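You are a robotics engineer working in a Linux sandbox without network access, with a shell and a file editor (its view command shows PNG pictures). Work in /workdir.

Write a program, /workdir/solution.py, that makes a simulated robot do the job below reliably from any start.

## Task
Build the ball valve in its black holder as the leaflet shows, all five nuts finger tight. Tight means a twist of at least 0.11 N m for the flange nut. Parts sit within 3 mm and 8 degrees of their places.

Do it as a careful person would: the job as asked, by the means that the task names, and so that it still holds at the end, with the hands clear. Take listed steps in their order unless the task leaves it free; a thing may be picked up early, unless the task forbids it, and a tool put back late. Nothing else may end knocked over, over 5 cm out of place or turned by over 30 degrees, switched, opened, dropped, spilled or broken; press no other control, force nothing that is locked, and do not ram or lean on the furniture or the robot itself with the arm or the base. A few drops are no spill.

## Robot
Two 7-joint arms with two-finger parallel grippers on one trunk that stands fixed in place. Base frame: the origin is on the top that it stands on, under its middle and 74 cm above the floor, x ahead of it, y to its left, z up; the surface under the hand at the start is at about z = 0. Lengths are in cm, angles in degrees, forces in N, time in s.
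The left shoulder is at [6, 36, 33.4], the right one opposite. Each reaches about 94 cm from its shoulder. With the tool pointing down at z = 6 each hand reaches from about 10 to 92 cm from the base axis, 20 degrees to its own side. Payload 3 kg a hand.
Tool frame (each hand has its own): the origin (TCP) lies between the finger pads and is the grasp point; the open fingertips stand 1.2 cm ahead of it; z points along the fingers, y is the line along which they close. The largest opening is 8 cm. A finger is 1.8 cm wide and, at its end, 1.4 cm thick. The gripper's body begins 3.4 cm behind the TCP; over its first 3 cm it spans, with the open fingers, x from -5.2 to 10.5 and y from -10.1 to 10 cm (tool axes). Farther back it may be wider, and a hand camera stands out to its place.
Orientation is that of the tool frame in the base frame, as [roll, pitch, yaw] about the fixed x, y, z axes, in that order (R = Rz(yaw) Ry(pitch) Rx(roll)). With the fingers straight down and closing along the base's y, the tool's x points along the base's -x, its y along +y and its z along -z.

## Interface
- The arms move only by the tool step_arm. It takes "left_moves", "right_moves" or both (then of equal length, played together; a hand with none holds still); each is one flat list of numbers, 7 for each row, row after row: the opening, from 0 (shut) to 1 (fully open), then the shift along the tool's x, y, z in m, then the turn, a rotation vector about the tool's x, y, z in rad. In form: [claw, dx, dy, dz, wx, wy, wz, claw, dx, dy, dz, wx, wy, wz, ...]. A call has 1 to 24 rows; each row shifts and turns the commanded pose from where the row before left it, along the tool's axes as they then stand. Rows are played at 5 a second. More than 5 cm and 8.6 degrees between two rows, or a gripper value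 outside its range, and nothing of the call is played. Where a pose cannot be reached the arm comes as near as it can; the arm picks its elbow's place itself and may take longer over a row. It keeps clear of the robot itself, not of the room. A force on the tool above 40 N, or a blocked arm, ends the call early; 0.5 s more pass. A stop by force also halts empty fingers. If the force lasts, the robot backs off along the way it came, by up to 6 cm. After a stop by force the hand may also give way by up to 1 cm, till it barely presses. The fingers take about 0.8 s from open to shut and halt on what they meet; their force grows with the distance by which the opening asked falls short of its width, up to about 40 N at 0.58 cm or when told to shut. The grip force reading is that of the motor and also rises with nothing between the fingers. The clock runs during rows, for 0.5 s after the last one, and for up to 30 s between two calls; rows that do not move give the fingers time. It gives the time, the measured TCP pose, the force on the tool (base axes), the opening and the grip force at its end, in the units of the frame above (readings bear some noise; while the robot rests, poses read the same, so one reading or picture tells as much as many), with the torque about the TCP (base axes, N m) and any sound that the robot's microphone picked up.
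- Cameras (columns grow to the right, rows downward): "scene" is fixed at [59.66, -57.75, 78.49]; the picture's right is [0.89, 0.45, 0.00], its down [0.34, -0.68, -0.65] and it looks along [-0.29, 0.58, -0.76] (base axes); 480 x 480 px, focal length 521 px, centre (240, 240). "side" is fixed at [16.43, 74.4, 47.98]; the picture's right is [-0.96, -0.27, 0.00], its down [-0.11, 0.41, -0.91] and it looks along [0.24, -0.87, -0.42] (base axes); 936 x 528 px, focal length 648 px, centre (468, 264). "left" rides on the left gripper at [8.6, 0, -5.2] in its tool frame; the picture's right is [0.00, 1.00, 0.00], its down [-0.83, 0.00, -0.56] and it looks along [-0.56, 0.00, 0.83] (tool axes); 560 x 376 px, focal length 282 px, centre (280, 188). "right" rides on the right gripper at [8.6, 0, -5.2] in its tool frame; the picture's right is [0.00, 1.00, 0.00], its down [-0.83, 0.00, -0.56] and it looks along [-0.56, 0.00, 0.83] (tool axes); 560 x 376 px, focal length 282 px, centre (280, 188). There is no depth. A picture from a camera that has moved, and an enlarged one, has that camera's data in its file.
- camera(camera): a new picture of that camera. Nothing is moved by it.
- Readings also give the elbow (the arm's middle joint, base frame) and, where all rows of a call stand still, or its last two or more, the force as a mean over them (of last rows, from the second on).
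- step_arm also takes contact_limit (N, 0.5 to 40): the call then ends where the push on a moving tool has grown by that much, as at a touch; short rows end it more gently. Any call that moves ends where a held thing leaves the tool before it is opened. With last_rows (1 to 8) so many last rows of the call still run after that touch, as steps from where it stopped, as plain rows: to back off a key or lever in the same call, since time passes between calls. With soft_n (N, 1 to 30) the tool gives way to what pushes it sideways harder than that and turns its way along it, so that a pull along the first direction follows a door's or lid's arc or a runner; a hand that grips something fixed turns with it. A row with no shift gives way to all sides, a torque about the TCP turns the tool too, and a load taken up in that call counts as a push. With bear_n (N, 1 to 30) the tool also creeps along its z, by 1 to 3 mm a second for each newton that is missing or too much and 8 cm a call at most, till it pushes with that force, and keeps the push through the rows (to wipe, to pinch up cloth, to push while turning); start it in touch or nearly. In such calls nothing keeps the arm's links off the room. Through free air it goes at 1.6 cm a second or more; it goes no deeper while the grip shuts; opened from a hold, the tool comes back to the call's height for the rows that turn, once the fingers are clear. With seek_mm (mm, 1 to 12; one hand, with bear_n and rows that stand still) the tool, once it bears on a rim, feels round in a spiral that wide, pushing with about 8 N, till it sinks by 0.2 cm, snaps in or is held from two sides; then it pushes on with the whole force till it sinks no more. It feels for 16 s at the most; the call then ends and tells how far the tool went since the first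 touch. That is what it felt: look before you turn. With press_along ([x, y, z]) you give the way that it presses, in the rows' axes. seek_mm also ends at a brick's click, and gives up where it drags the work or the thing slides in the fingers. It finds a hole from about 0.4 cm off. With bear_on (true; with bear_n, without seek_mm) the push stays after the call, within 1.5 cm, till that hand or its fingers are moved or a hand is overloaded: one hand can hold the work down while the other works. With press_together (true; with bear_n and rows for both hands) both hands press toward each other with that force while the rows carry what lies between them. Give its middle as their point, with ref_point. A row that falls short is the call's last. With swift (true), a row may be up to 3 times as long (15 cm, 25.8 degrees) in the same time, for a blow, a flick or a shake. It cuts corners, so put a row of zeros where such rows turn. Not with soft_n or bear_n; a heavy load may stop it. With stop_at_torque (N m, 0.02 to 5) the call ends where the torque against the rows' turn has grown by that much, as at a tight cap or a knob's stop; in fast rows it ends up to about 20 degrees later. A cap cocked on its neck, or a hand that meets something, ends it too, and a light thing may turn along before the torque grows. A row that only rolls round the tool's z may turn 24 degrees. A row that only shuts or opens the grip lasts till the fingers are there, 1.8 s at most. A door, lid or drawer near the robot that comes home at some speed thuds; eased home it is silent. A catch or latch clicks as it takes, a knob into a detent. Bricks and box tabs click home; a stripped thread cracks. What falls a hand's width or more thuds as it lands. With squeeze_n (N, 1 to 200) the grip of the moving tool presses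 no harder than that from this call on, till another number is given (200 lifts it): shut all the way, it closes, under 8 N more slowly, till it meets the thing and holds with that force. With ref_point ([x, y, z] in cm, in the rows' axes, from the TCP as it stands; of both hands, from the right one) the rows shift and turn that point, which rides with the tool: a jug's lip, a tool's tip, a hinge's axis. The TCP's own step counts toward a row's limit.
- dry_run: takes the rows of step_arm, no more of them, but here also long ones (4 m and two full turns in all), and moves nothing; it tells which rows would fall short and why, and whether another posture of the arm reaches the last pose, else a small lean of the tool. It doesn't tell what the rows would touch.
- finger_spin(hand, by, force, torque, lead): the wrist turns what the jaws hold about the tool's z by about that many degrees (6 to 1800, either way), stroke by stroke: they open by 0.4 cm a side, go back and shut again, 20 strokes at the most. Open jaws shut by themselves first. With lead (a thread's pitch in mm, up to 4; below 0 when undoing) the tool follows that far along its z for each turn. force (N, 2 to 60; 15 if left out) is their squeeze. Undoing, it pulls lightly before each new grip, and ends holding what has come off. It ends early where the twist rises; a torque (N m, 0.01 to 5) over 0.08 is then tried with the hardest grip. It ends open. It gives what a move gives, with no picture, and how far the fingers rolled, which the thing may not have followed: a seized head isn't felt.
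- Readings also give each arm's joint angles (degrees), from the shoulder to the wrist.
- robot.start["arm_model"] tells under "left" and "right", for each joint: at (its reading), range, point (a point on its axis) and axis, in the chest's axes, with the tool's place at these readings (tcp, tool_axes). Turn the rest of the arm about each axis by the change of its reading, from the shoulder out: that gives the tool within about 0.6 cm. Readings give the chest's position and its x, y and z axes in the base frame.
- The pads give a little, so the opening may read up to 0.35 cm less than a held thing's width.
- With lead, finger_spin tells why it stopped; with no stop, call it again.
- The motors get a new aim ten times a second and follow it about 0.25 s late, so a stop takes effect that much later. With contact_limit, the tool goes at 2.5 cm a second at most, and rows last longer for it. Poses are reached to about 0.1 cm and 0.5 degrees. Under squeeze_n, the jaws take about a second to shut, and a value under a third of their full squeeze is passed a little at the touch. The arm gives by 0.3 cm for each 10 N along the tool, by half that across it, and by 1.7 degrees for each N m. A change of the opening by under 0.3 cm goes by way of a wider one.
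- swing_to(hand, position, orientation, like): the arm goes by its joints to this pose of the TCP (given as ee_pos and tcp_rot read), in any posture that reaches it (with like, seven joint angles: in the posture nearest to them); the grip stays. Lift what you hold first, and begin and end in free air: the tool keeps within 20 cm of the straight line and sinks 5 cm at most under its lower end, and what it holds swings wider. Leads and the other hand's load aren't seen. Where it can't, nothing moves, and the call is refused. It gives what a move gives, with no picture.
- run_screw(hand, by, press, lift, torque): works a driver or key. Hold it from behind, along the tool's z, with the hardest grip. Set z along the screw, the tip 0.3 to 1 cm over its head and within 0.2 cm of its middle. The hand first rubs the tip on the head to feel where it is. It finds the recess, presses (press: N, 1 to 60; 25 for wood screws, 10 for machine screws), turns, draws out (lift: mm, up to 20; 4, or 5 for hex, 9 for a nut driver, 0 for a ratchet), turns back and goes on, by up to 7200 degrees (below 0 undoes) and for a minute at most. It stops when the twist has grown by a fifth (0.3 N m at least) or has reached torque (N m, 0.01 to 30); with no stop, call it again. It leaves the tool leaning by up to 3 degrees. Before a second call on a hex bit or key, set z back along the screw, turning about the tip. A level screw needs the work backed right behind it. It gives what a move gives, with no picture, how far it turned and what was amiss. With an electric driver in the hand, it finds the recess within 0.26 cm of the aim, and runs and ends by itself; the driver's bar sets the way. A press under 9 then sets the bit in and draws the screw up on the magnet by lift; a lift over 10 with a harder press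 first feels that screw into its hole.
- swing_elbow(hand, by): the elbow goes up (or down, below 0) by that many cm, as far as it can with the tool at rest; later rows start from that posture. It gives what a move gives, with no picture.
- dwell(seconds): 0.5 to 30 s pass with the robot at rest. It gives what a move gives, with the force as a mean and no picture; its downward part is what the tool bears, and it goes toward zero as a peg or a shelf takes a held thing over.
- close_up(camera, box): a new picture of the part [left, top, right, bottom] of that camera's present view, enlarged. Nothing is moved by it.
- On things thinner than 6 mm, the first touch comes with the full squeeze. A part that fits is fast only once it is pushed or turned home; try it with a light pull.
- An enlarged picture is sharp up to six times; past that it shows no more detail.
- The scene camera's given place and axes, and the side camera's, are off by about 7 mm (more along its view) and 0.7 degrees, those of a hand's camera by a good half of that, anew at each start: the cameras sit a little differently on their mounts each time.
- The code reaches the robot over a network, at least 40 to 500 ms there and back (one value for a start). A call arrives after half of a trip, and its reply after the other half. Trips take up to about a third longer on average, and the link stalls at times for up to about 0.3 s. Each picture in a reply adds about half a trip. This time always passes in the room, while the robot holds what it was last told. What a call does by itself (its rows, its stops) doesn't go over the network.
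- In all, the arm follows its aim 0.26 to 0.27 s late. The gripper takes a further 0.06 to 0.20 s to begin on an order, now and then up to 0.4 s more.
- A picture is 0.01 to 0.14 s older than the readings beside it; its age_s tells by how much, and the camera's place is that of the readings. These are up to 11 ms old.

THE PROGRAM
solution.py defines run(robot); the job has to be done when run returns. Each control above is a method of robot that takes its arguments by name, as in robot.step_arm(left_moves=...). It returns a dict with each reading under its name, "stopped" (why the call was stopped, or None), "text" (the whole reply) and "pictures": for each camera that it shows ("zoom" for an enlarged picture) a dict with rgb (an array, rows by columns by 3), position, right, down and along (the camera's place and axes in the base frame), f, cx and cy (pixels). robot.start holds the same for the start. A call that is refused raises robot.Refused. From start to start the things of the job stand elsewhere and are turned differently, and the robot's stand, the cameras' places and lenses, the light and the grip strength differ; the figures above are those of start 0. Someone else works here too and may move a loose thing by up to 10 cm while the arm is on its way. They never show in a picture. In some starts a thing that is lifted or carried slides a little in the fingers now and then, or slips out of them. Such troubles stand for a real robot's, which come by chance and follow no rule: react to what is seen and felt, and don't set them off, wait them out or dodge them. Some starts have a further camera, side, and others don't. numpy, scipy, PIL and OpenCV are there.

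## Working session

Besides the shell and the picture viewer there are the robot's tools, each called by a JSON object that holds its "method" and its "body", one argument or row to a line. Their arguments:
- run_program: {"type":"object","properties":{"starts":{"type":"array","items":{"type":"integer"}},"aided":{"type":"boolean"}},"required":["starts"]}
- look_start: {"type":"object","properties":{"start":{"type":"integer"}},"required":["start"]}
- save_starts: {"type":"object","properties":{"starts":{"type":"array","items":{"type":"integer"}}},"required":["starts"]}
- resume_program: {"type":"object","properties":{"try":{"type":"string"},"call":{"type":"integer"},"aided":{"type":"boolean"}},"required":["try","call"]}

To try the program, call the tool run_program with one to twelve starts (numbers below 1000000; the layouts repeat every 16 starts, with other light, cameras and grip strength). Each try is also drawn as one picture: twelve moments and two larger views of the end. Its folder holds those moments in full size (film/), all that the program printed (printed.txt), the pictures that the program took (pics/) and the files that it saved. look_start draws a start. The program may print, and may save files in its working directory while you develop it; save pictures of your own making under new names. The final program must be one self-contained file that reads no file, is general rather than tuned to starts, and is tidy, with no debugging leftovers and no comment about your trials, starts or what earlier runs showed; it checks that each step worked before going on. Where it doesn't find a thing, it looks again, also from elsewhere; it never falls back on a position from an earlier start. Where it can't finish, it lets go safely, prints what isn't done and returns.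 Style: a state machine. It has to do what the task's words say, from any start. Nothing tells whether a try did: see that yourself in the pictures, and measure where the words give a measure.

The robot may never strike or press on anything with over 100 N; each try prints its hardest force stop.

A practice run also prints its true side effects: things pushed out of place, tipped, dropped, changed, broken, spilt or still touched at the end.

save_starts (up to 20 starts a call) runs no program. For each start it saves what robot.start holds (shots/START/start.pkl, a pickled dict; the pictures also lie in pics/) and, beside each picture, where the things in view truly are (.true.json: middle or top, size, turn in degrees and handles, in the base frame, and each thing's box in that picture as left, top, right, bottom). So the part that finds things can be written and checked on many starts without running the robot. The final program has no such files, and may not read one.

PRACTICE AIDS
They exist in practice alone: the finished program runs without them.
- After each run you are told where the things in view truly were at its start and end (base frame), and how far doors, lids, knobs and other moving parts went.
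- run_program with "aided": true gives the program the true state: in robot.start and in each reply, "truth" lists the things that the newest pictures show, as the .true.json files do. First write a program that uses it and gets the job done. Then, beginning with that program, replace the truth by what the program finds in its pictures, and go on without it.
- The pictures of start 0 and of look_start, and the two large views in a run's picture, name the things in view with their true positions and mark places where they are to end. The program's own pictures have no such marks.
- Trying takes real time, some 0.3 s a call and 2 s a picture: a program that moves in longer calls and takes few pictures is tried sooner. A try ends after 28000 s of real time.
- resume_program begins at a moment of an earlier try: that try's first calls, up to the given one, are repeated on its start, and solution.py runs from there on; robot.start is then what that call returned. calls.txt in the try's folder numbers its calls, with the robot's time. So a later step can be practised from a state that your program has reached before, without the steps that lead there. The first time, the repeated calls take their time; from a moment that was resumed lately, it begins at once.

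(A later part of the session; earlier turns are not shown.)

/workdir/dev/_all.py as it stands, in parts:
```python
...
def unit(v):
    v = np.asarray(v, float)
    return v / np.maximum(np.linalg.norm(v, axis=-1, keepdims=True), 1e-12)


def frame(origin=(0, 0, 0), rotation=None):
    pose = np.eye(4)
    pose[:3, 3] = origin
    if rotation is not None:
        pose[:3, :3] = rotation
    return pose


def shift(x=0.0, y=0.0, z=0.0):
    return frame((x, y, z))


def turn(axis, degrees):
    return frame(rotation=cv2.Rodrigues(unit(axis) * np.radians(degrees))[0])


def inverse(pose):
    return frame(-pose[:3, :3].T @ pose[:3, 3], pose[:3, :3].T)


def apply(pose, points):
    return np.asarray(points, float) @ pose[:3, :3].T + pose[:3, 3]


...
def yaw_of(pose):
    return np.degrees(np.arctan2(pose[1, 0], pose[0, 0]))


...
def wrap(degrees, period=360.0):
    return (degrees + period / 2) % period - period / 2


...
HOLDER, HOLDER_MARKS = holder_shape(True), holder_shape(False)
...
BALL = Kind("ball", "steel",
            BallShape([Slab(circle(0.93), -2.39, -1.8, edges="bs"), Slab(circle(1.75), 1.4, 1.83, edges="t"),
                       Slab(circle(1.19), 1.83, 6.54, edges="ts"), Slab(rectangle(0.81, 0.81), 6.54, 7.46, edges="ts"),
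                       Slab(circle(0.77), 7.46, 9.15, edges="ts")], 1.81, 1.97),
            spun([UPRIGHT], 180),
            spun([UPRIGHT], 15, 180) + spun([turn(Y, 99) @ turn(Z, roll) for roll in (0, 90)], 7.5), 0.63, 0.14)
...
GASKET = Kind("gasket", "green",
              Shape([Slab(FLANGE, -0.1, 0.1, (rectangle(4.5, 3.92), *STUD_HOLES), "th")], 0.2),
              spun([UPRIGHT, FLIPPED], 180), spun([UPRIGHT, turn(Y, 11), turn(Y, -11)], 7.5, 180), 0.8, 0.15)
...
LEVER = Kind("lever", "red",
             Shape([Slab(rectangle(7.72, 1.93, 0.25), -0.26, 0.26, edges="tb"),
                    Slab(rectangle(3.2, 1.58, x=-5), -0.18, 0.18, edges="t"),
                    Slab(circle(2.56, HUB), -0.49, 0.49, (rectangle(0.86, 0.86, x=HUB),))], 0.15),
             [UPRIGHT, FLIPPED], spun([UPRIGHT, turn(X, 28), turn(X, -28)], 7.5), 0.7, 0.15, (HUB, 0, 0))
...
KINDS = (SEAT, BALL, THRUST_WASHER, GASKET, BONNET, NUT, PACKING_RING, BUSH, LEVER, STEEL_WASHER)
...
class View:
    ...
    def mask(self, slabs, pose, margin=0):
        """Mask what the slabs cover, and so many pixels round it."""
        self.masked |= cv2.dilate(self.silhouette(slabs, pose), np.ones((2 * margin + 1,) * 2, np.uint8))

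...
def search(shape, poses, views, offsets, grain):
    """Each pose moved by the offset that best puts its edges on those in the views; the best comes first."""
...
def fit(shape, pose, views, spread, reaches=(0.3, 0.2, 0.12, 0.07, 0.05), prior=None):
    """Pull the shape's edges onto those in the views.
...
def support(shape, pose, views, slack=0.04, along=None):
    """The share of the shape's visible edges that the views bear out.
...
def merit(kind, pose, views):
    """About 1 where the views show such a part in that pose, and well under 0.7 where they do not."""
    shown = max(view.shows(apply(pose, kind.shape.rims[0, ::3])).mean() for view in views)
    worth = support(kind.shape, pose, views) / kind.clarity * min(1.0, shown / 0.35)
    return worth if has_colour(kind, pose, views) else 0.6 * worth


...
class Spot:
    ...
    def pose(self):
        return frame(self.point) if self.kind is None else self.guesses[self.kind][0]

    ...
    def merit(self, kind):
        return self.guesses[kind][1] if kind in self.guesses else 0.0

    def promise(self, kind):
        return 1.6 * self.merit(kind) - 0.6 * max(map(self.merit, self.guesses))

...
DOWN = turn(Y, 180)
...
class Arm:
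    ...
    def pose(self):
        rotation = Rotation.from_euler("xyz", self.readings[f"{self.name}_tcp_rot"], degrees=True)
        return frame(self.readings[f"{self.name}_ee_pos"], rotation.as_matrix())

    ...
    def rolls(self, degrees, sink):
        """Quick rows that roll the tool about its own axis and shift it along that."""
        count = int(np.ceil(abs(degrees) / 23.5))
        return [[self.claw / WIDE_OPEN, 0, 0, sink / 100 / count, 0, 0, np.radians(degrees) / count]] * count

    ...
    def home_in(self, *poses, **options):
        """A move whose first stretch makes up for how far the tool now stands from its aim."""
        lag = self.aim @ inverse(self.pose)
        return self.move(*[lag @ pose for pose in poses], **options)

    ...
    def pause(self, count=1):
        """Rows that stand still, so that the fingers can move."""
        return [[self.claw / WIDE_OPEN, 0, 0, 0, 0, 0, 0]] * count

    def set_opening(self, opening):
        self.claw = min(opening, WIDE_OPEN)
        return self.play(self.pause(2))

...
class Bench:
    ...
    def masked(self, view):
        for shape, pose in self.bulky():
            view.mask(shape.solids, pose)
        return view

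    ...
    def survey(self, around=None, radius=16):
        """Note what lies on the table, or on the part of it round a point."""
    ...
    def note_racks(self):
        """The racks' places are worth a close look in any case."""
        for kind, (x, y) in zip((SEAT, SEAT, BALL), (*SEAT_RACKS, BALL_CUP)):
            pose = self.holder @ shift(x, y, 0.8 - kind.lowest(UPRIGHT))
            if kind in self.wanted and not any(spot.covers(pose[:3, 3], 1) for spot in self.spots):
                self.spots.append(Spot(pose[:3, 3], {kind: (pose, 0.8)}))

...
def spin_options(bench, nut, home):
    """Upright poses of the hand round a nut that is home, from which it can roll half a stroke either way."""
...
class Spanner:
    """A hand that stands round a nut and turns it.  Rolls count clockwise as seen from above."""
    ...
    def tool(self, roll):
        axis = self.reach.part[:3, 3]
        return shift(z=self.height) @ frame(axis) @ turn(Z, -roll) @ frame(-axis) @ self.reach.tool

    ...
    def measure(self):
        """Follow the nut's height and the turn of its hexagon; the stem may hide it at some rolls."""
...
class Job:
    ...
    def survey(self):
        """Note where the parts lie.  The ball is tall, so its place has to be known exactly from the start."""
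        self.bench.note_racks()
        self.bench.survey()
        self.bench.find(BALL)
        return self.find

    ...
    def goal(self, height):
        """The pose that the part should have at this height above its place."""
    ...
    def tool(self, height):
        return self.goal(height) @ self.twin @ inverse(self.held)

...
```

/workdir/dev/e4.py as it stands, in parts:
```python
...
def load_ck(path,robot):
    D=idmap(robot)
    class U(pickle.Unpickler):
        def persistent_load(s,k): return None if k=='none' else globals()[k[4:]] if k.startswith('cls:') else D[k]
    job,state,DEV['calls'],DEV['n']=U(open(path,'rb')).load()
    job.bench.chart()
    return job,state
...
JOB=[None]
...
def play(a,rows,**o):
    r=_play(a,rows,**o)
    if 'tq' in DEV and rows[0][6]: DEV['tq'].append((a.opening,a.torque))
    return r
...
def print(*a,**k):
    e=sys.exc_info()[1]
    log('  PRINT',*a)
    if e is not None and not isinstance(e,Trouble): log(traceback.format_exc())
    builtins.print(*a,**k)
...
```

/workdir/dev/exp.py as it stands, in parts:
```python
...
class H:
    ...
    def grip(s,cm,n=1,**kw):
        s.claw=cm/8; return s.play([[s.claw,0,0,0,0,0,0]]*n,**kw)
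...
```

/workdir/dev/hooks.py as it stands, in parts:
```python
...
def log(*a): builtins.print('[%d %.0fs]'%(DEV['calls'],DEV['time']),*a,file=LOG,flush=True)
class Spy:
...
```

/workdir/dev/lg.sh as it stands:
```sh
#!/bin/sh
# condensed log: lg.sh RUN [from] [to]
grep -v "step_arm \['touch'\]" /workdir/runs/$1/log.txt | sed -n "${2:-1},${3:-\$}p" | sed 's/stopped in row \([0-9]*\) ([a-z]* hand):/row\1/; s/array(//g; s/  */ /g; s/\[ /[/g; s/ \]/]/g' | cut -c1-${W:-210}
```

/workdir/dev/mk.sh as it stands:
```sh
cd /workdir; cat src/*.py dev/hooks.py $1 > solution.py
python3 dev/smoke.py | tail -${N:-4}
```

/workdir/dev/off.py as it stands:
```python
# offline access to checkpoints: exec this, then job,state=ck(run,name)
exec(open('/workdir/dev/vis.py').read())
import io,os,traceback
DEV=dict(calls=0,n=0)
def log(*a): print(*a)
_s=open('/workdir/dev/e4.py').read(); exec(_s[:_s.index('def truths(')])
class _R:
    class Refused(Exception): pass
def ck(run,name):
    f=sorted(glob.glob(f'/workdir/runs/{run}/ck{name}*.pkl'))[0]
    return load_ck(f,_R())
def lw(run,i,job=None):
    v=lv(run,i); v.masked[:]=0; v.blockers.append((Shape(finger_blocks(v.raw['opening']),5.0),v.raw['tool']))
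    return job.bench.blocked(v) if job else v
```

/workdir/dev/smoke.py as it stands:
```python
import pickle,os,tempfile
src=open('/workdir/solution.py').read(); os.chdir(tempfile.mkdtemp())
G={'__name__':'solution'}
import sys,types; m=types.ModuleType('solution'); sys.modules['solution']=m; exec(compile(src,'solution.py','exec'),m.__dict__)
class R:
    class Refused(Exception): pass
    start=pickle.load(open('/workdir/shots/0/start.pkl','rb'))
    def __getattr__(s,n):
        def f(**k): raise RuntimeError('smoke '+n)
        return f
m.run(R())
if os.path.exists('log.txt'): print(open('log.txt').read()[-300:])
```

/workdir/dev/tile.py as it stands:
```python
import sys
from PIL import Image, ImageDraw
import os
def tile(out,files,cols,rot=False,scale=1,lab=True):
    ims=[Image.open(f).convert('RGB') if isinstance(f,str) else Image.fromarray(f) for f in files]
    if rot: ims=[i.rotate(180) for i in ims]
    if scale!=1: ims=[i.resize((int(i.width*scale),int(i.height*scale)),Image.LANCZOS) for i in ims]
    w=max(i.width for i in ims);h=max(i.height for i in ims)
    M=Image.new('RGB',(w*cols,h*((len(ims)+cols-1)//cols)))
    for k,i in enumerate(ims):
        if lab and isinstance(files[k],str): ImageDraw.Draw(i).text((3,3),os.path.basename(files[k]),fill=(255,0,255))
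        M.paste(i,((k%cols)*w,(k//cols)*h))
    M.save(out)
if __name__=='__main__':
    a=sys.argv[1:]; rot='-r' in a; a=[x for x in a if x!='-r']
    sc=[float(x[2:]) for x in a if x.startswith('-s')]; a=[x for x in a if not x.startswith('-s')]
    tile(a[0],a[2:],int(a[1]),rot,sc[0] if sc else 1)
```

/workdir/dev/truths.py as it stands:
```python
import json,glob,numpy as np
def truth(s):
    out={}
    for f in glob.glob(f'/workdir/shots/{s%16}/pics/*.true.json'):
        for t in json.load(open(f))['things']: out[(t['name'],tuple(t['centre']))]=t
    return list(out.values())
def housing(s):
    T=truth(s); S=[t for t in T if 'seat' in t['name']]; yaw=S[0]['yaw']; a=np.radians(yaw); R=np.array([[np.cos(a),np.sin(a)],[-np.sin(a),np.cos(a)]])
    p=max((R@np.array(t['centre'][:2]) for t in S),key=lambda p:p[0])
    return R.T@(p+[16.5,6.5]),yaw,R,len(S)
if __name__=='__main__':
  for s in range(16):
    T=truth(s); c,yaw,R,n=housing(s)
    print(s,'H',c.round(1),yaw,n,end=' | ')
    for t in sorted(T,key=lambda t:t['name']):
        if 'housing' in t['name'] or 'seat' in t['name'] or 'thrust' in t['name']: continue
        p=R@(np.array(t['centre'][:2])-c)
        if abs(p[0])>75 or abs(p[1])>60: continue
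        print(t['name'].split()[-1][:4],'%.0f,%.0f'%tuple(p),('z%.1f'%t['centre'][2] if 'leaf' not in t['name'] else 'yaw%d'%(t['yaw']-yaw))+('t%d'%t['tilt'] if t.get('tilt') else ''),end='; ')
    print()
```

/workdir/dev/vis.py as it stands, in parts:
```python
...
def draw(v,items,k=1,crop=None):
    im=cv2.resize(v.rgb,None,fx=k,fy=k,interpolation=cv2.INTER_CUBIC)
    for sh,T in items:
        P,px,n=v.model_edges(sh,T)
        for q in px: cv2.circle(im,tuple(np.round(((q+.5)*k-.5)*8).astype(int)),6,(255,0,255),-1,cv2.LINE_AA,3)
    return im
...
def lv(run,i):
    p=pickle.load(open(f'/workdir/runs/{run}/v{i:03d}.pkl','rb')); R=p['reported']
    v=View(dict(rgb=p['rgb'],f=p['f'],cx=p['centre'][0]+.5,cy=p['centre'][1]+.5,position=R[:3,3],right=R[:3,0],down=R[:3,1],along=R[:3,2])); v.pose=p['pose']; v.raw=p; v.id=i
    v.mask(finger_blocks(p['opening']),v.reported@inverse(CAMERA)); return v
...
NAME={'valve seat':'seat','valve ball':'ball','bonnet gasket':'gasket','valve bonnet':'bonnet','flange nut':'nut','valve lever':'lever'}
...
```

```bash
cd /workdir; export OMP_NUM_THREADS=1; cat dev/vis.py | sed -n 1,46p | cut -c1-200; cat dev/show.py
```

```text
import sys,pickle,glob,os,time
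_src=''.join(open(f).read() for f in sorted(glob.glob('/workdir/src/*.py')))
open('/workdir/dev/_all.py','w').write(_src)
exec(compile(_src,'/workdir/dev/_all.py','exec'))
sys.path.insert(0,'/workdir/dev')
from tile import tile
np.set_printoptions(precision=3,suppress=True,linewidth=170)
def load(f,mount=None):
    p=pickle.load(open(f,'rb')); v=View(p,mount); v.raw=p; v.name=f; return v
def draw(v,items,k=1,crop=None):
    im=cv2.resize(v.rgb,None,fx=k,fy=k,interpolation=cv2.INTER_CUBIC)
    for sh,T in items:
        P,px,n=v.model_edges(sh,T)
        for q in px: cv2.circle(im,tuple(np.round(((q+.5)*k-.5)*8).astype(int)),6,(255,0,255),-1,cv2.LINE_AA,3)
    return im
from scipy.spatial import cKDTree
def dimfit(mk,d,T,views,spread,reaches=(.4,.3,.2,.12,.08,.06,.05,.04,.04),fixed=(),sd=.1):
    d=dict(d); names=[k for k in d if k not in fixed]; d0=dict(d)
    T=fit(mk(d),T,views,spread,(.5,.4,.3,.2)); 
    for reach in reaches:
        sh=mk(d); S2={k:mk({**d,k:d[k]+1e-6}) for k in names}; rows=[]
        for v in views:
            P,px,n=v.model_edges(sh,T); lim=max(2.5,reach*v.scale(T[:3,3])); off,ww=v.match(px,n,lim); S=v.sensitivity(P,n)
            j=np.zeros((len(P),len(names))); eye=apply(inverse(T),v.eye)
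            A=np.concatenate([sh.rims]+sh.contours(eye),1)[0]; idx=cKDTree(A).query(apply(inverse(T),P))[1]
            for k,nm in enumerate(names):
                Bq=np.concatenate([S2[nm].rims]+S2[nm].contours(eye),1)[0]
                if len(Bq)==len(A): j[:,k]=(((Bq-A)[idx]/1e-6)@T[:3,:3].T*S).sum(1)
            rows.append(np.c_[np.c_[S,np.cross(P-T[:3,3],S),j,off]/lim,ww])
        r=np.vstack(rows); sc=np.r_[spread[:3],np.radians(spread[3:]),[sd]*len(names)]
        x=robust_solve(r[:,:-2]*sc,r[:,-2],r[:,-1],r[:,-2])*sc
        T=nudged(T,x[:6])
        for k,nm in enumerate(names): d[nm]+=x[6+k]
    print(" pose",T[:3,3],T[:3,2],round(yaw_of(T),1),round(tilt_of(T),1),'sup %.2f'%support(mk(d),T,views),{k:round(float(x),3) for k,x in d.items()})
    return d,T
def lv(run,i):
    p=pickle.load(open(f'/workdir/runs/{run}/v{i:03d}.pkl','rb')); R=p['reported']
    v=View(dict(rgb=p['rgb'],f=p['f'],cx=p['centre'][0]+.5,cy=p['centre'][1]+.5,position=R[:3,3],right=R[:3,0],down=R[:3,1],along=R[:3,2])); v.pose=p['pose']; v.raw=p; v.id=i
    v.mask(finger_blocks(p['opening']),v.reported@inverse(CAMERA)); return v
RUNS={s:f'014_start{s}' for s in (1,2,3,4,5,6,7,10,11,12,14,15)}; RUNS.update({0:'013_start0',13:'013_start13'})
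NAME={'valve seat':'seat','valve ball':'ball','bonnet gasket':'gasket','valve bonnet':'bonnet','flange nut':'nut','valve lever':'lever'}
def bench(s):
    B=pickle.load(open(f'/workdir/runs/{RUNS[s]}/bench.pkl','rb')); V=[lv(RUNS[s],i) for i in B['ids']]
    for v,m in zip(V,B['masks']): v.masked=m
    B['views']=V; B['parts']=[(NAME.get(t['name'],t['name']),np.array(t['centre']),t) for t in B['truth'] if NAME.get(t['name'],t['name']) in [k.name for k in KINDS]]
    return B
exec(open('/workdir/dev/vis.py').read())
# show.py RUN cols scale ids...
run=sys.argv[1]; cols=int(sys.argv[2]); k=float(sys.argv[3]); ims=[]
for i in sys.argv[4:]:
    v=lv(run,int(i)); im=cv2.resize(v.rgb[::-1,::-1],None,fx=k,fy=k,interpolation=cv2.INTER_AREA); cv2.putText(im,i,(4,14),0,.5,(255,255,0),1); ims.append(im)
tile('v/a.png',ims,cols)
```

```bash
cd /workdir; sed -n 60,146p src/c_parts.py; cat src/g_terrain.py
```

```text
            for side in (1, -1)
            for half, thickness, z in ((0.9, 1.2, (-0.6, 1.2)), (1.0, 2.0, (-2.2, -0.6)), (1.1, 2.6, (-3.6, -2.2)))]


HAND_BLOCKS = [
    block((-2.1, 2.1), (-10.1, 10.1), (-6, -3.5)), block((-3.2, 3.2), (-10.1, 10.1), (-11, -6)),
    block((-5.2, -2.8), (-1.6, 1.6), (-8, -4.5)),
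    block((2, 8), (-0.8, 0.8), (-9.5, -6.6)), block((7.5, 10.8), (-1.4, 1.4), (-8.2, -4.9)),
    block((-4.6, 4.6), (-4.6, 4.6), (-16, -11)), block((-7.5, 7.5), (-7.5, 7.5), (-30, -15)),
]
CAMERA = frame((8.63, 0, -5.15), np.array([[0, 1, 0], [-0.8267, 0, -0.5627], [-0.5627, 0, 0.8267]]).T)
TRUNK = Shape([Slab(circle(10), 0, 8), block((-8, 6.5), (-4, 4), (7, 10)), Slab(circle(5), 0, 60)], 2.0)
ARM_FOOT = Shape([Slab(rectangle(24, 19, 7, x=-4), 0, 6), Slab(circle(14), 0, 45)], 2.0)

# ---------------------------------------------------------------- the loose parts


@dataclass(eq=False)
class Kind:
    """One sort of part.  Its frame stands upright, with the origin where the part is best recognised."""
    name: str
    colour: str
    shape: Shape
    twins: list  # turns that leave the part looking the same
    rests: list  # attitudes in which it may be found
    clarity: float  # the share of its edges that a picture usually bears out
    grain: float = 0.07  # how finely its edges are searched for
    focus: tuple = (0, 0, 0)  # the point that has to be put in place most exactly

    @property
    def reach(self):
        return float(np.linalg.norm(self.shape.hull, axis=1).max())

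    def lowest(self, pose):
        return float(apply(pose, self.shape.hull)[:, 2].min())


def spun(attitudes, step, period=360):
    return [turn(Z, yaw) @ attitude for attitude in attitudes for yaw in np.arange(0, period, step)]


def ring(name, colour, diameter, bore, height, clarity):
    shape = Shape([Slab(circle(diameter), -height / 2, height / 2, (circle(bore),), "tbh" + "s" * (height > 0.5))], 0.1)
    return Kind(name, colour, shape, spun([UPRIGHT, FLIPPED], 15),
                [UPRIGHT] + spun([turn(Y, 20), turn(Y, 40)], 30) + spun([ON_SIDE] * (height > 0.5), 20, 180), clarity)


UPRIGHT, FLIPPED = np.eye(4), turn(X, 180)
STUD_HOLES = [circle(0.93, *stud) for stud in STUDS]

SEAT = Kind("seat", "white",
            Shape([Slab(rectangle(3.8, 3.8, 0.58), -0.31, 0.31, (circle(2.25),), pose=ON_SIDE)]),
            spun([turn(X, roll) for roll in (0, 90, 180, 270)], 180),
            spun([UPRIGHT], 10, 180) + spun([ON_SIDE], 10, 90), 0.68, 0.1)
BALL = Kind("ball", "steel",
            BallShape([Slab(circle(0.93), -2.39, -1.8, edges="bs"), Slab(circle(1.75), 1.4, 1.83, edges="t"),
                       Slab(circle(1.19), 1.83, 6.54, edges="ts"), Slab(rectangle(0.81, 0.81), 6.54, 7.46, edges="ts"),
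                       Slab(circle(0.77), 7.46, 9.15, edges="ts")], 1.81, 1.97),
            spun([UPRIGHT], 180),
            spun([UPRIGHT], 15, 180) + spun([turn(Y, 99) @ turn(Z, roll) for roll in (0, 90)], 7.5), 0.63, 0.14)
THRUST_WASHER = ring("thrust washer", "black", 2.2, 1.3, 0.27, 0.78)
GASKET = Kind("gasket", "green",
              Shape([Slab(FLANGE, -0.1, 0.1, (rectangle(4.5, 3.92), *STUD_HOLES), "th")], 0.2),
              spun([UPRIGHT, FLIPPED], 180), spun([UPRIGHT, turn(Y, 11), turn(Y, -11)], 7.5, 180), 0.8, 0.15)
BONNET = Kind("bonnet", "brass",
              Shape([Slab(FLANGE, -0.75, 0, STUD_HOLES), Slab(circle(2.8), 0, 2.25, (circle(2.06),), "tsh")], 0.2),
              spun([UPRIGHT], 180), spun([UPRIGHT], 7.5, 180), 0.66, 0.15)
NUT = Kind("nut", "steel",
           Shape([Slab(circle(1.66), -0.6, -0.5, (circle(0.87),), "tbh"),
                  Slab(hexagon(1.3), -0.5, 0.55, (circle(0.87),), "tsh")], 0.1),
           spun([UPRIGHT], 60),
           spun([UPRIGHT, FLIPPED], 15, 60) + spun([turn(Y, 101) @ turn(Z, 30)], 15)
           + spun([turn(Y, 38) @ turn(Z, roll) for roll in (0, 30)], 30), 0.63)
PACKING_RING = ring("packing ring", "white", 2.0, 1.27, 0.74, 0.85)
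BUSH = Kind("gland bush", "brass",
            Shape([Slab(circle(1.88), -0.65, -0.15, edges="bs"), Slab(circle(2.73), -0.15, 0.62, (circle(1.25),))], 0.1),
            spun([UPRIGHT], 15), [UPRIGHT, FLIPPED] + spun([turn(Y, 20), turn(Y, 40), ON_SIDE], 30), 0.83)
HUB = -7.32
LEVER = Kind("lever", "red",
             Shape([Slab(rectangle(7.72, 1.93, 0.25), -0.26, 0.26, edges="tb"),
                    Slab(rectangle(3.2, 1.58, x=-5), -0.18, 0.18, edges="t"),
                    Slab(circle(2.56, HUB), -0.49, 0.49, (rectangle(0.86, 0.86, x=HUB),))], 0.15),
             [UPRIGHT, FLIPPED], spun([UPRIGHT, turn(X, 28), turn(X, -28)], 7.5), 0.7, 0.15, (HUB, 0, 0))
STEEL_WASHER = ring("steel washer", "steel", 2.15, 0.95, 0.2, 0.85)
KINDS = (SEAT, BALL, THRUST_WASHER, GASKET, BONNET, NUT, PACKING_RING, BUSH, LEVER, STEEL_WASHER)


# ---------------------------------------------------------------- keeping clear


def block_points(slab, spacing):
    """Points on a block's front face and along its edges."""
    low, high = slab.hull().min(0), slab.hull().max(0)
    points = np.array(list(itertools.product(*(np.linspace(a, b, int(np.ceil((b - a) / spacing)) + 1)
                                               for a, b in zip(low, high)))))
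    faces = (np.isclose(points, low) | np.isclose(points, high)).sum(1)
    return points[(faces >= 2) | np.isclose(points[:, 2], high[2])]


FINGER_POINTS = np.vstack([block_points(slab, spacing) for slab, spacing in zip(finger_blocks(0.002), (0.3, 0.5, 0.6) * 2)])
BODY_POINTS = np.vstack([block_points(slab, spacing)
                         for slab, spacing in zip(HAND_BLOCKS, (0.6, 1.0, 0.8, 0.8, 0.8, 2.0, 2.5))])


def finger_points(opening):
    return FINGER_POINTS + np.outer(np.sign(FINGER_POINTS[:, 1]) * opening / 2, Y)


class Terrain:
    """Height maps of everything on the table, each grown sideways by one of the margins."""

    MARGINS = (0.1, 0.3, 0.8)
    CORNER, CELLS, CELL = np.array([-30.0, -105.0]), (1350, 2100), 0.1

    def __init__(self, bodies):
        self.maps = np.zeros((len(self.MARGINS), *self.CELLS), np.float32)
        hulls = [apply(pose, slab.hull()) for shape, pose in bodies for slab in shape.solids]
        for hull in sorted(hulls, key=lambda points: points[:, 2].max()):
            cells = (hull[:, :2] - self.CORNER)[:, ::-1] / self.CELL - 0.5
            polygon = cv2.convexHull(np.round(cells * 16).astype(np.int32))
            for heights, margin in zip(self.maps, self.MARGINS):
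                cv2.fillConvexPoly(heights, polygon, hull[:, 2].max(), shift=4)
                cv2.polylines(heights, [polygon], True, hull[:, 2].max(), round(2 * margin / self.CELL) - 1, shift=4)

    def height(self, points, level=0):
        cells = ((np.asarray(points)[..., :2] - self.CORNER) / self.CELL).astype(np.int32)
        return self.maps[level, np.clip(cells[..., 0], 0, self.CELLS[0] - 1), np.clip(cells[..., 1], 0, self.CELLS[1] - 1)]

    def gaps(self, poses, points):
        """For each pose and margin, how far the lowest of the points stays above what is under it."""
        placed = points @ poses[:, :3, :3].transpose(0, 2, 1) + poses[:, None, :3, 3]
        return np.stack([(placed[..., 2] - self.height(placed, level)).min(1) for level in range(len(self.MARGINS))], axis=1)

    def hand_gaps(self, poses, *openings):
        fingers = np.vstack([finger_points(opening) for opening in openings])
        return np.minimum(self.gaps(poses, fingers), self.gaps(poses, BODY_POINTS) - 0.15)

    def in_sight(self, point, eye):
        ray = point + np.outer(np.arange(3.0, np.linalg.norm(eye - point), 0.5), unit(eye - point))
        return bool((ray[:, 2] > self.height(ray, 2)).all())
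```

```bash
cd /workdir; export OMP_NUM_THREADS=1; cat > /tmp/a.py <<'E'
exec(open('/workdir/dev/vis.py').read())
ims=[]
for run,ids in (('019_start12',(40,41,42,43)),('019_start8',(75,76,77,78)),('019_start1',(101,102,37,39))):
    for i in ids:
        v=lv(run,i); ims.append(cv2.resize(v.rgb[::-1,::-1],(420,282),interpolation=cv2.INTER_AREA))
tile('v/a.png',ims,4)
E
python3 /tmp/a.py
```

```text
(no output)
```

View /workdir/v/a.png

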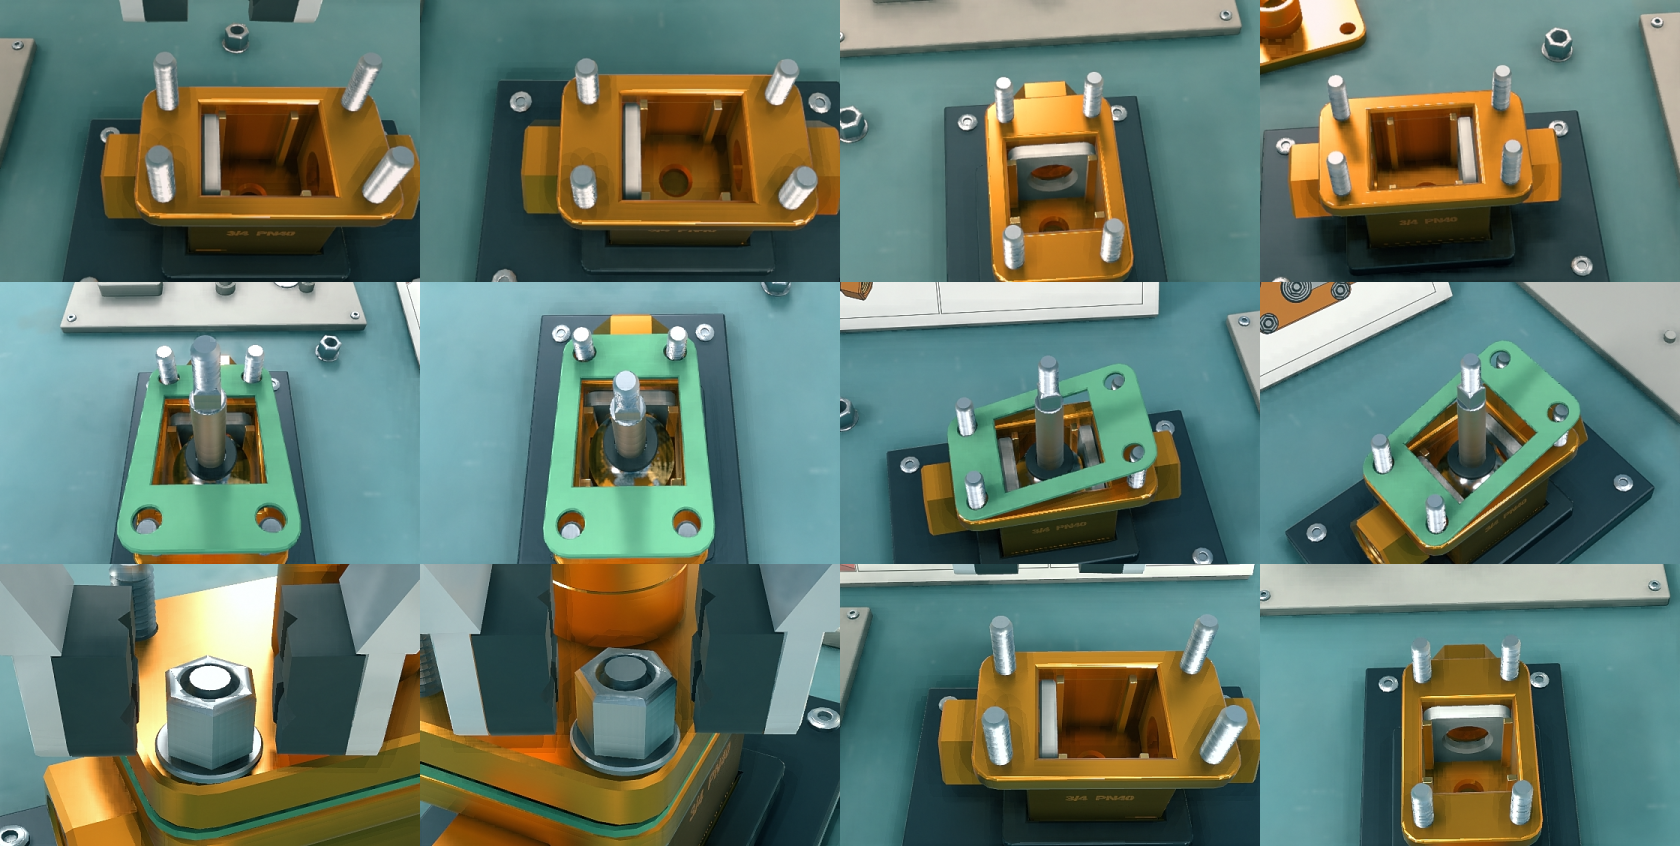

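```bash
cd /workdir; W=175 sh dev/lg.sh 019_start8 | sed 's/ cpu.*//' | awk -F'[][ ]' '$2>=231 && $2<=278' | cut -c1-170; export OMP_NUM_THREADS=1; python3 dev/show.py 019_start8 4 0.75 68 69 70 71 72 73 74
```

```text
[231 446s] examine gasket True [66, 67] [-26.41 4.06 1.85] yaw -143.1 tilt 0.4 {'gasket': 1.13} | gasket [-26.4 4.1 1.8] y36 t0
[231 446s] PICK gasket
[243 491s] approach 6 #1 right cost 1.8 lean 0 yaw -53 lift 0.00 w 5.60
[248 498s] gripped 5.54 refit [-0.01 0. -0.02] err [0.08 -0.02 -0.05] F [-0.3, 0.9, -0.7]
[251 501s] held v69 same [2.92 -0. 0.75] open 5.54 | [3. 0. 0.6]
[251 501s] CARRY gasket
[255 512s] held v70 same [2.92 -0. 0.75] open 5.54 | [2.8 0.1 -0.4]
[255 512s] INSERT gasket
[258 519s] NOT IN h 2.93 off [0.1 0.07] F [-0.2, 0.9, 0.3] T [0.05, 0.0, -0.03]
[260 520s] held v71 same [2.92 -0. 0.75] open 5.54 | [2.8 0. -0.3]
[262 526s] NOT IN h 2.95 off [-0.01 0.03] F [0.8, -0.2, 1.1] T [-0.01, 0.01, 0.01]
[264 527s] held v72 same [2.92 -0. 0.75] open 5.54 | [2.8 0. -0.3]
[267 534s] NOT IN h 2.90 off [0.02 0.1] F [1.7, 2.7, 0.9] T [0.05, 0.0, -0.03]
[269 535s] held v73 same [2.92 -0. 0.75] open 5.54 | [2.8 0. -0.3]
[272 541s] NOT IN h 2.82 off [-0.02 0.15] F [-0.2, 0.4, -0.4] T [-0.01, 0.0, 0.0]
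[274 542s] held v74 same [2.92 -0. 0.75] open 5.54 | [2.8 0. -0.4]
[277 550s] in h 1.63 off [-0.09 0.1] F [1.8, 4.1, -0.2] T [0.05, -0.01, -0.01]
[278 553s] CHECK gasket
```

View /workdir/v/a.png

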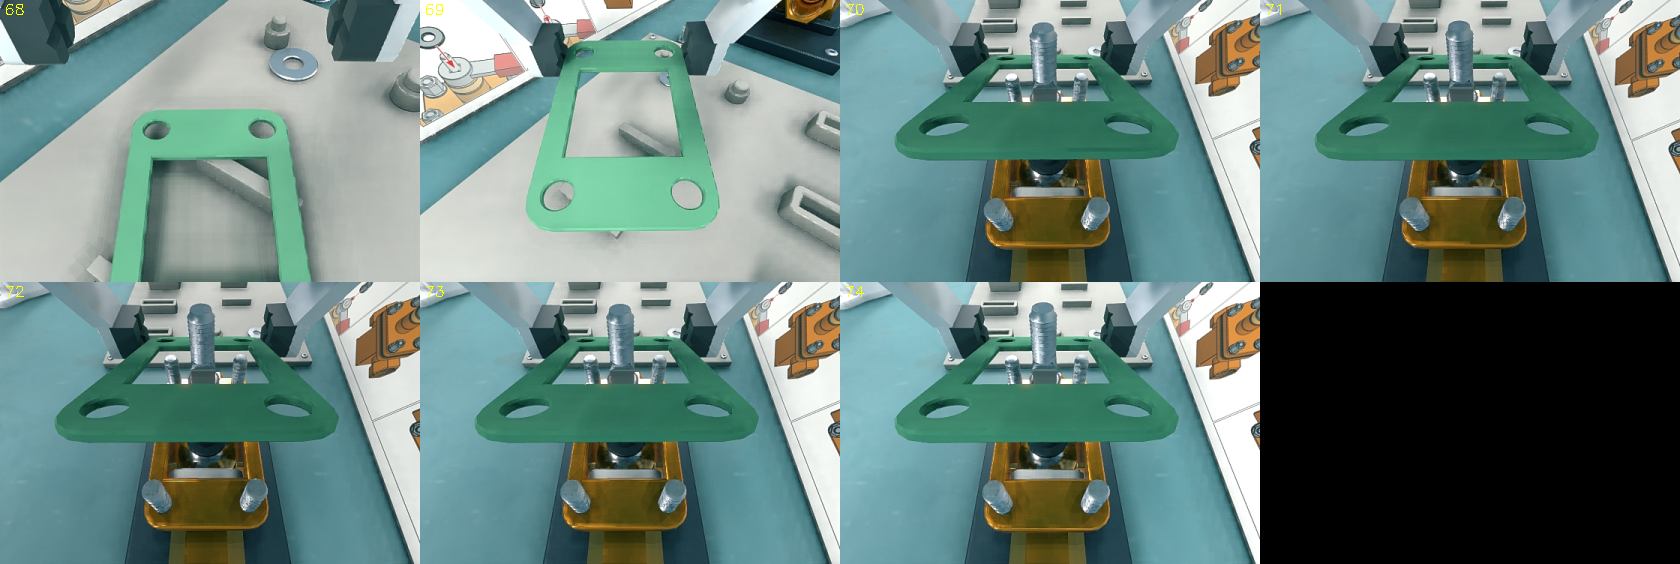

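```bash
cd /workdir; export OMP_NUM_THREADS=1; ls runs/019_start8 | grep ck | sed -n 20,34p | tr '\n' ' '; cat > /tmp/a.py <<'E'
exec(open('/workdir/dev/off.py').read())
run='019_start8'; j,_=ck(run,'0255'); v=lw(run,70,j); K=GASKET; tool=v.raw['tool']; P=tool@j.held; pin=apply(P,j.grip.centre); ax=tool[:3,1]
dn=unit(np.cross(ax,np.cross(ax,Z)))
for d in range(-30,31,3):
    T=frame(pin)@turn(ax,d)@frame(-pin)@P
    print(d,'%.2f %.2f'%(support(K.shape,T,[v],.06),support(K.shape,T,[v],.06,dn)),'%.2f'%search(K.shape,[T],[v],np.outer(np.arange(-.1,2,.08),dn),K.grain)[0][0],end=' | ')
T=frame(pin)@turn(ax,21)@frame(-pin)@P;T2=frame(pin)@turn(ax,-21)@frame(-pin)@P
F=fit(K.shape,T2,[v],(.2,.2,.2,3,3,3));print(support(K.shape,F,[v],.06),(inverse(P)@F).round(2))
tile('v/a.png',[draw(v,[(K.shape,T)])[::-1,::-1],draw(v,[(K.shape,T2)])[::-1,::-1]],2)
E
python3 /tmp/a.py
```

```text
ck0212_carry.pkl ck0215_insert.pkl ck0221_check.pkl ck0225_find.pkl ck0231_pick.pkl ck0251_carry.pkl ck0255_insert.pkl ck0278_check.pkl ck0298_find.pkl ck0356_find.pkl ck0415_find.pkl -30 0.16 0.25 1.01 | -27 0.19 0.26 1.32 | -24 0.19 0.24 2.18 | -21 0.22 0.22 2.20 | -18 0.21 0.24 1.79 | -15 0.19 0.20 1.73 | -12 0.16 0.16 2.30 | -9 0.21 0.28 2.13 | -6 0.20 0.30 1.79 | -3 0.27 0.38 1.36 | 0 0.18 0.25 1.39 | 3 0.19 0.25 1.37 | 6 0.14 0.15 1.12 | 9 0.18 0.20 1.37 | 12 0.24 0.25 1.30 | 15 0.24 0.21 1.13 | 18 0.34 0.31 1.48 | 21 0.40 0.34 3.90 | 24 0.24 0.19 3.78 | 27 0.36 0.29 2.61 | 30 0.42 0.30 3.06 | 0.25456530949379474 [[ 0.92 -0.02 -0.38  0.18]
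 [ 0.04  1.    0.04  0.1 ]
 [ 0.38 -0.06  0.92 -0.98]
 [ 0.    0.    0.    1.  ]]
```

View /workdir/v/a.png

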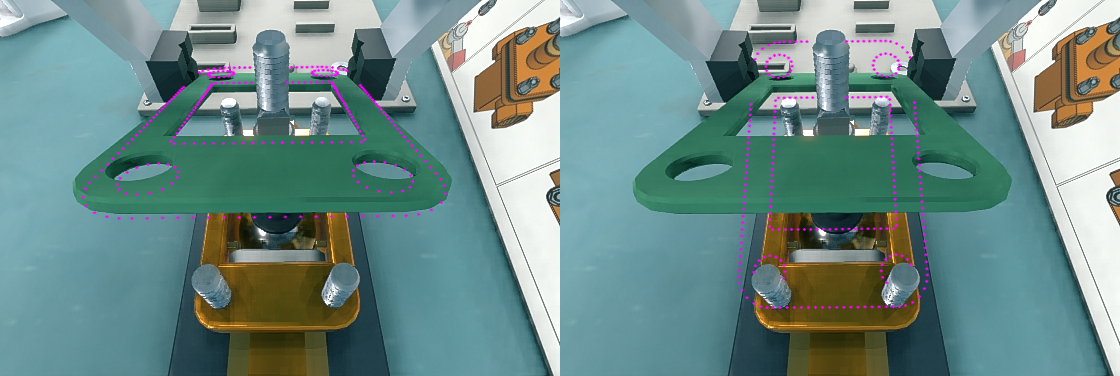

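```bash
cd /workdir; cat > dev/e6.py <<'E'
def run(robot):
    spy=Spy(robot)
    try:
        job,state=load_ck('/workdir/runs/019_start1/ck0459_screw.pkl',spy); JOB[0]=job; b=job.bench
        O=spin_options(b,job.placed,job.goal(0))
        b.arms[0].readings.update({k:v for k,v in robot.start.items() if k!='pictures'})
        reach=min(O,key=lambda o:abs(wrap(yaw_of(o.tool@DOWN)-130))); arm=reach.arm; arm.aim=arm.pose; arm.claw=2.1
        p=Spanner(b,reach,job.goal(0)@turn(Z,12)); p.measure()
        def level(): p.nut=frame(reach.part[:3,3],turn(Z,yaw_of(p.nut))[:3,:3])
        def trial(limit,extra=0,step=2.5,n=12,back=3,up=0):
            level(); roll=wrap(yaw_of(p.tool(0)@inverse(reach.grip.tool))-yaw_of(p.nut)+extra+15,60)-15-back
            arm.home_in(shift(z=up)@p.tool(roll)); y0=yaw_of(arm.pose@DOWN); arm.claw=0
            rows=arm.pause(2)+arm.rolls(step,0)*n
            st=arm.play(rows,stop_at_torque=limit); T=[arm.torque]; o=arm.opening; F=arm.readings[arm.name+'_contact_force']; G=arm.readings[arm.name+'_grasp_force']
            y1=yaw_of(arm.pose@DOWN)
            for _ in range(3): arm.play(arm.pause()); T.append(arm.torque)
            log('TRIAL',limit,'extra',extra,'step',step,'roll %.0f rolled %.1f open %.2f'%(roll,y0-y1,o),'T',T,'F',F,'G',G,'stop' if st else '-')
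            arm.set_opening(2.1); p.measure()
        for limit in (.11,.13,.15,.17,.19): trial(limit)
        trial(.17,step=5,n=6); trial(.17,step=1.2,n=20)
        for limit in (.15,.19,.23,.3): trial(limit,30)
        for limit in (.15,.17,.19): trial(limit)
        level(); arm.home_in(p.tool(wrap(yaw_of(p.tool(0)@inverse(reach.grip.tool))-yaw_of(p.nut)+15,60)-18))
        r=spy.finger_spin(hand=arm.name,by=25,force=60,torque=.16,lead=1.25); log(r['text'][:600].replace('\n',' | '))
    except Exception: log(traceback.format_exc()); builtins.print('CRASH see log')
E
sh dev/mk.sh "dev/e4.py dev/e6.py"; sed -n 490,494p runs/019_start1/calls.txt | cut -c1-120
```

```text
                ^^^^^^^^^^^^^^^^^^^^^^^^^^^^^^
RuntimeError: smoke close_up


490 1152.4 s step_arm
491 1153.8 s step_arm
492 1154.4 s close_up
493 1156.0 s step_arm
494 1157.5 s step_arm
```

```bash
cd /workdir; export OMP_NUM_THREADS=1; cat > dev/surv.py <<'E'
exec(open('/workdir/dev/off.py').read())
from truths import truth
cv2.setNumThreads(1)
def sweep_views(run):
    f=glob.glob(f'/workdir/runs/{run}/ck*_survey.pkl')[0]; j,_=load_ck(f,_R()); n=DEV['n']; b=j.bench; V=[]
    while os.path.exists(f'/workdir/runs/{run}/v{n+1:03d}.pkl'):
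        n+=1; v=lw(run,n)
        if v.raw['size']!=29: break
        b.masked(v).mask(HOLDER.solids,b.holder); V.append(v)
    return j,V
def score(j,s,t):
    b=j.bench; out=[]; T=[x for x in truth(s) if NAME.get(x['name'],x['name']) in [k.name for k in KINDS]]
    for x in T:
        K=[k for k in KINDS if k.name==NAME.get(x['name'],x['name'])][0]; c=np.array(x['centre'])
        d=lambda sp: np.linalg.norm((apply(sp.guesses[K][0],{BALL:(0,0,3.4),LEVER:(-2.4,0,0)}.get(K,(0,0,0)))-c)[:2]) if K in sp.guesses else 99
        R=sorted([sp for sp in b.spots if K in sp.guesses],key=lambda sp:-sp.promise(K)); k=[i for i,sp in enumerate(R) if d(sp)<1.6]
        n=sum(NAME.get(y['name'],y['name'])==K.name for y in T)
        if not k or k[0]>=n or R[k[0]].promise(K)<.6: out.append('%s t%d %s'%(K.name[:5],x['tilt'],'#%d %.2f/%.2f'%(k[0],R[k[0]].merit(K),R[k[0]].promise(K)) if k else 'MISS'))
    print(s,'%.0fs'%t,len(b.spots),'spots',sum(sp.kind is not None for sp in b.spots),'|',' | '.join(out),flush=True)
def one(s):
    j,V=sweep_views(f'019_start{s}'); b=j.bench; b.sweep=lambda a:V; t=time.process_time(); b.note_racks(); b.survey(); score(j,s,time.process_time()-t); return j,V
if __name__=='__main__':
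    if sys.argv[1]=='p':
        import cProfile,pstats; cProfile.run('one(int(sys.argv[2]))','/tmp/prof'); pstats.Stats('/tmp/prof').sort_stats('cumtime').print_stats(28)
    else:
        for s in sys.argv[1:]: one(int(s))
E
(python3 dev/surv.py p 11 > /tmp/prof.txt 2>&1; python3 dev/surv.py 1 2 3 5 6 7 8 10 12 13 14 > /tmp/surv0.txt 2>&1) > /dev/null 2>&1 &
sleep 5; cat /tmp/prof.txt
```

```text
(no output)
```

{"method": "resume_program", "body": {
  "try": "019_start1",
  "call": 492,
  "aided": true
}}

```text
start 1: the program ran to its end; ended at 1291 s after 101 calls; force stops 0; side effects: none; picture: runs/020_start1/film.png
truly, at the start (base frame, cm): valve seat middle [29.5, 27.5, 2.7], turned -90.0 degrees; valve seat middle [29.5, 34.0, 2.7], turned -90.0 degrees; valve ball middle [31.7, 46.7, 6.6], turned -8.0 degrees; thrust washer middle [37.0, 27.5, 1.8], turned -90.0 degrees; bonnet gasket middle [40.5, 37.6, 1.8], turned -92.0 degrees; valve bonnet middle [24.0, -24.9, 2.3], turned -178.0 degrees; packing ring middle [39.9, -1.1, 1.0], turned -6.0 degrees; gland bush middle [42.7, -5.4, 1.4], turned -178.0 degrees; valve lever middle [43.7, -17.3, 2.1], turned -96.0 degrees; steel washer middle [44.8, 29.4, 0.9], turned -88.0 degrees; flange nut middle [20.7, 17.2, 0.6], turned -172.0 degrees; flange nut middle [50.4, -25.4, 0.6], turned 171.0 degrees; flange nut middle [34.5, -15.8, 1.4], turned 73.0 degrees; flange nut middle [17.0, -29.0, 0.6], turned -19.0 degrees; flange nut middle [49.0, -3.1, 0.8], turned 176.0 degrees; leaflet middle [59.6, 20.9, 13.3], turned -89.0 degrees
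truly, at the end (base frame, cm): valve seat middle [36.1, 13.0, 4.0], turned -90.0 degrees; valve seat middle [36.1, 9.1, 4.0], turned -90.0 degrees; valve ball middle [36.1, 11.0, 7.4], turned -90.0 degrees; thrust washer middle [36.1, 11.0, 6.0], turned -54.0 degrees; bonnet gasket middle [36.0, 11.0, 6.4], turned -90.0 degrees; valve bonnet middle [36.1, 11.0, 8.1], turned -90.0 degrees; packing ring middle [39.9, -1.1, 1.0], turned -6.0 degrees; gland bush middle [42.7, -5.4, 1.4], turned -178.0 degrees; valve lever middle [43.7, -17.3, 2.1], turned -96.0 degrees; steel washer middle [44.8, 29.4, 0.9], turned -88.0 degrees; flange nut middle [37.9, 7.5, 8.0], turned 166.0 degrees; flange nut middle [50.4, -25.4, 0.6], turned 171.0 degrees; flange nut middle [34.5, -15.8, 1.4], turned 73.0 degrees; flange nut middle [17.0, -29.0, 0.6], turned -19.0 degrees; flange nut middle [49.0, -3.1, 0.8], turned 176.0 degrees; ball valve housing middle [36.0, 11.0, 5.0], turned -90.0 degrees
```

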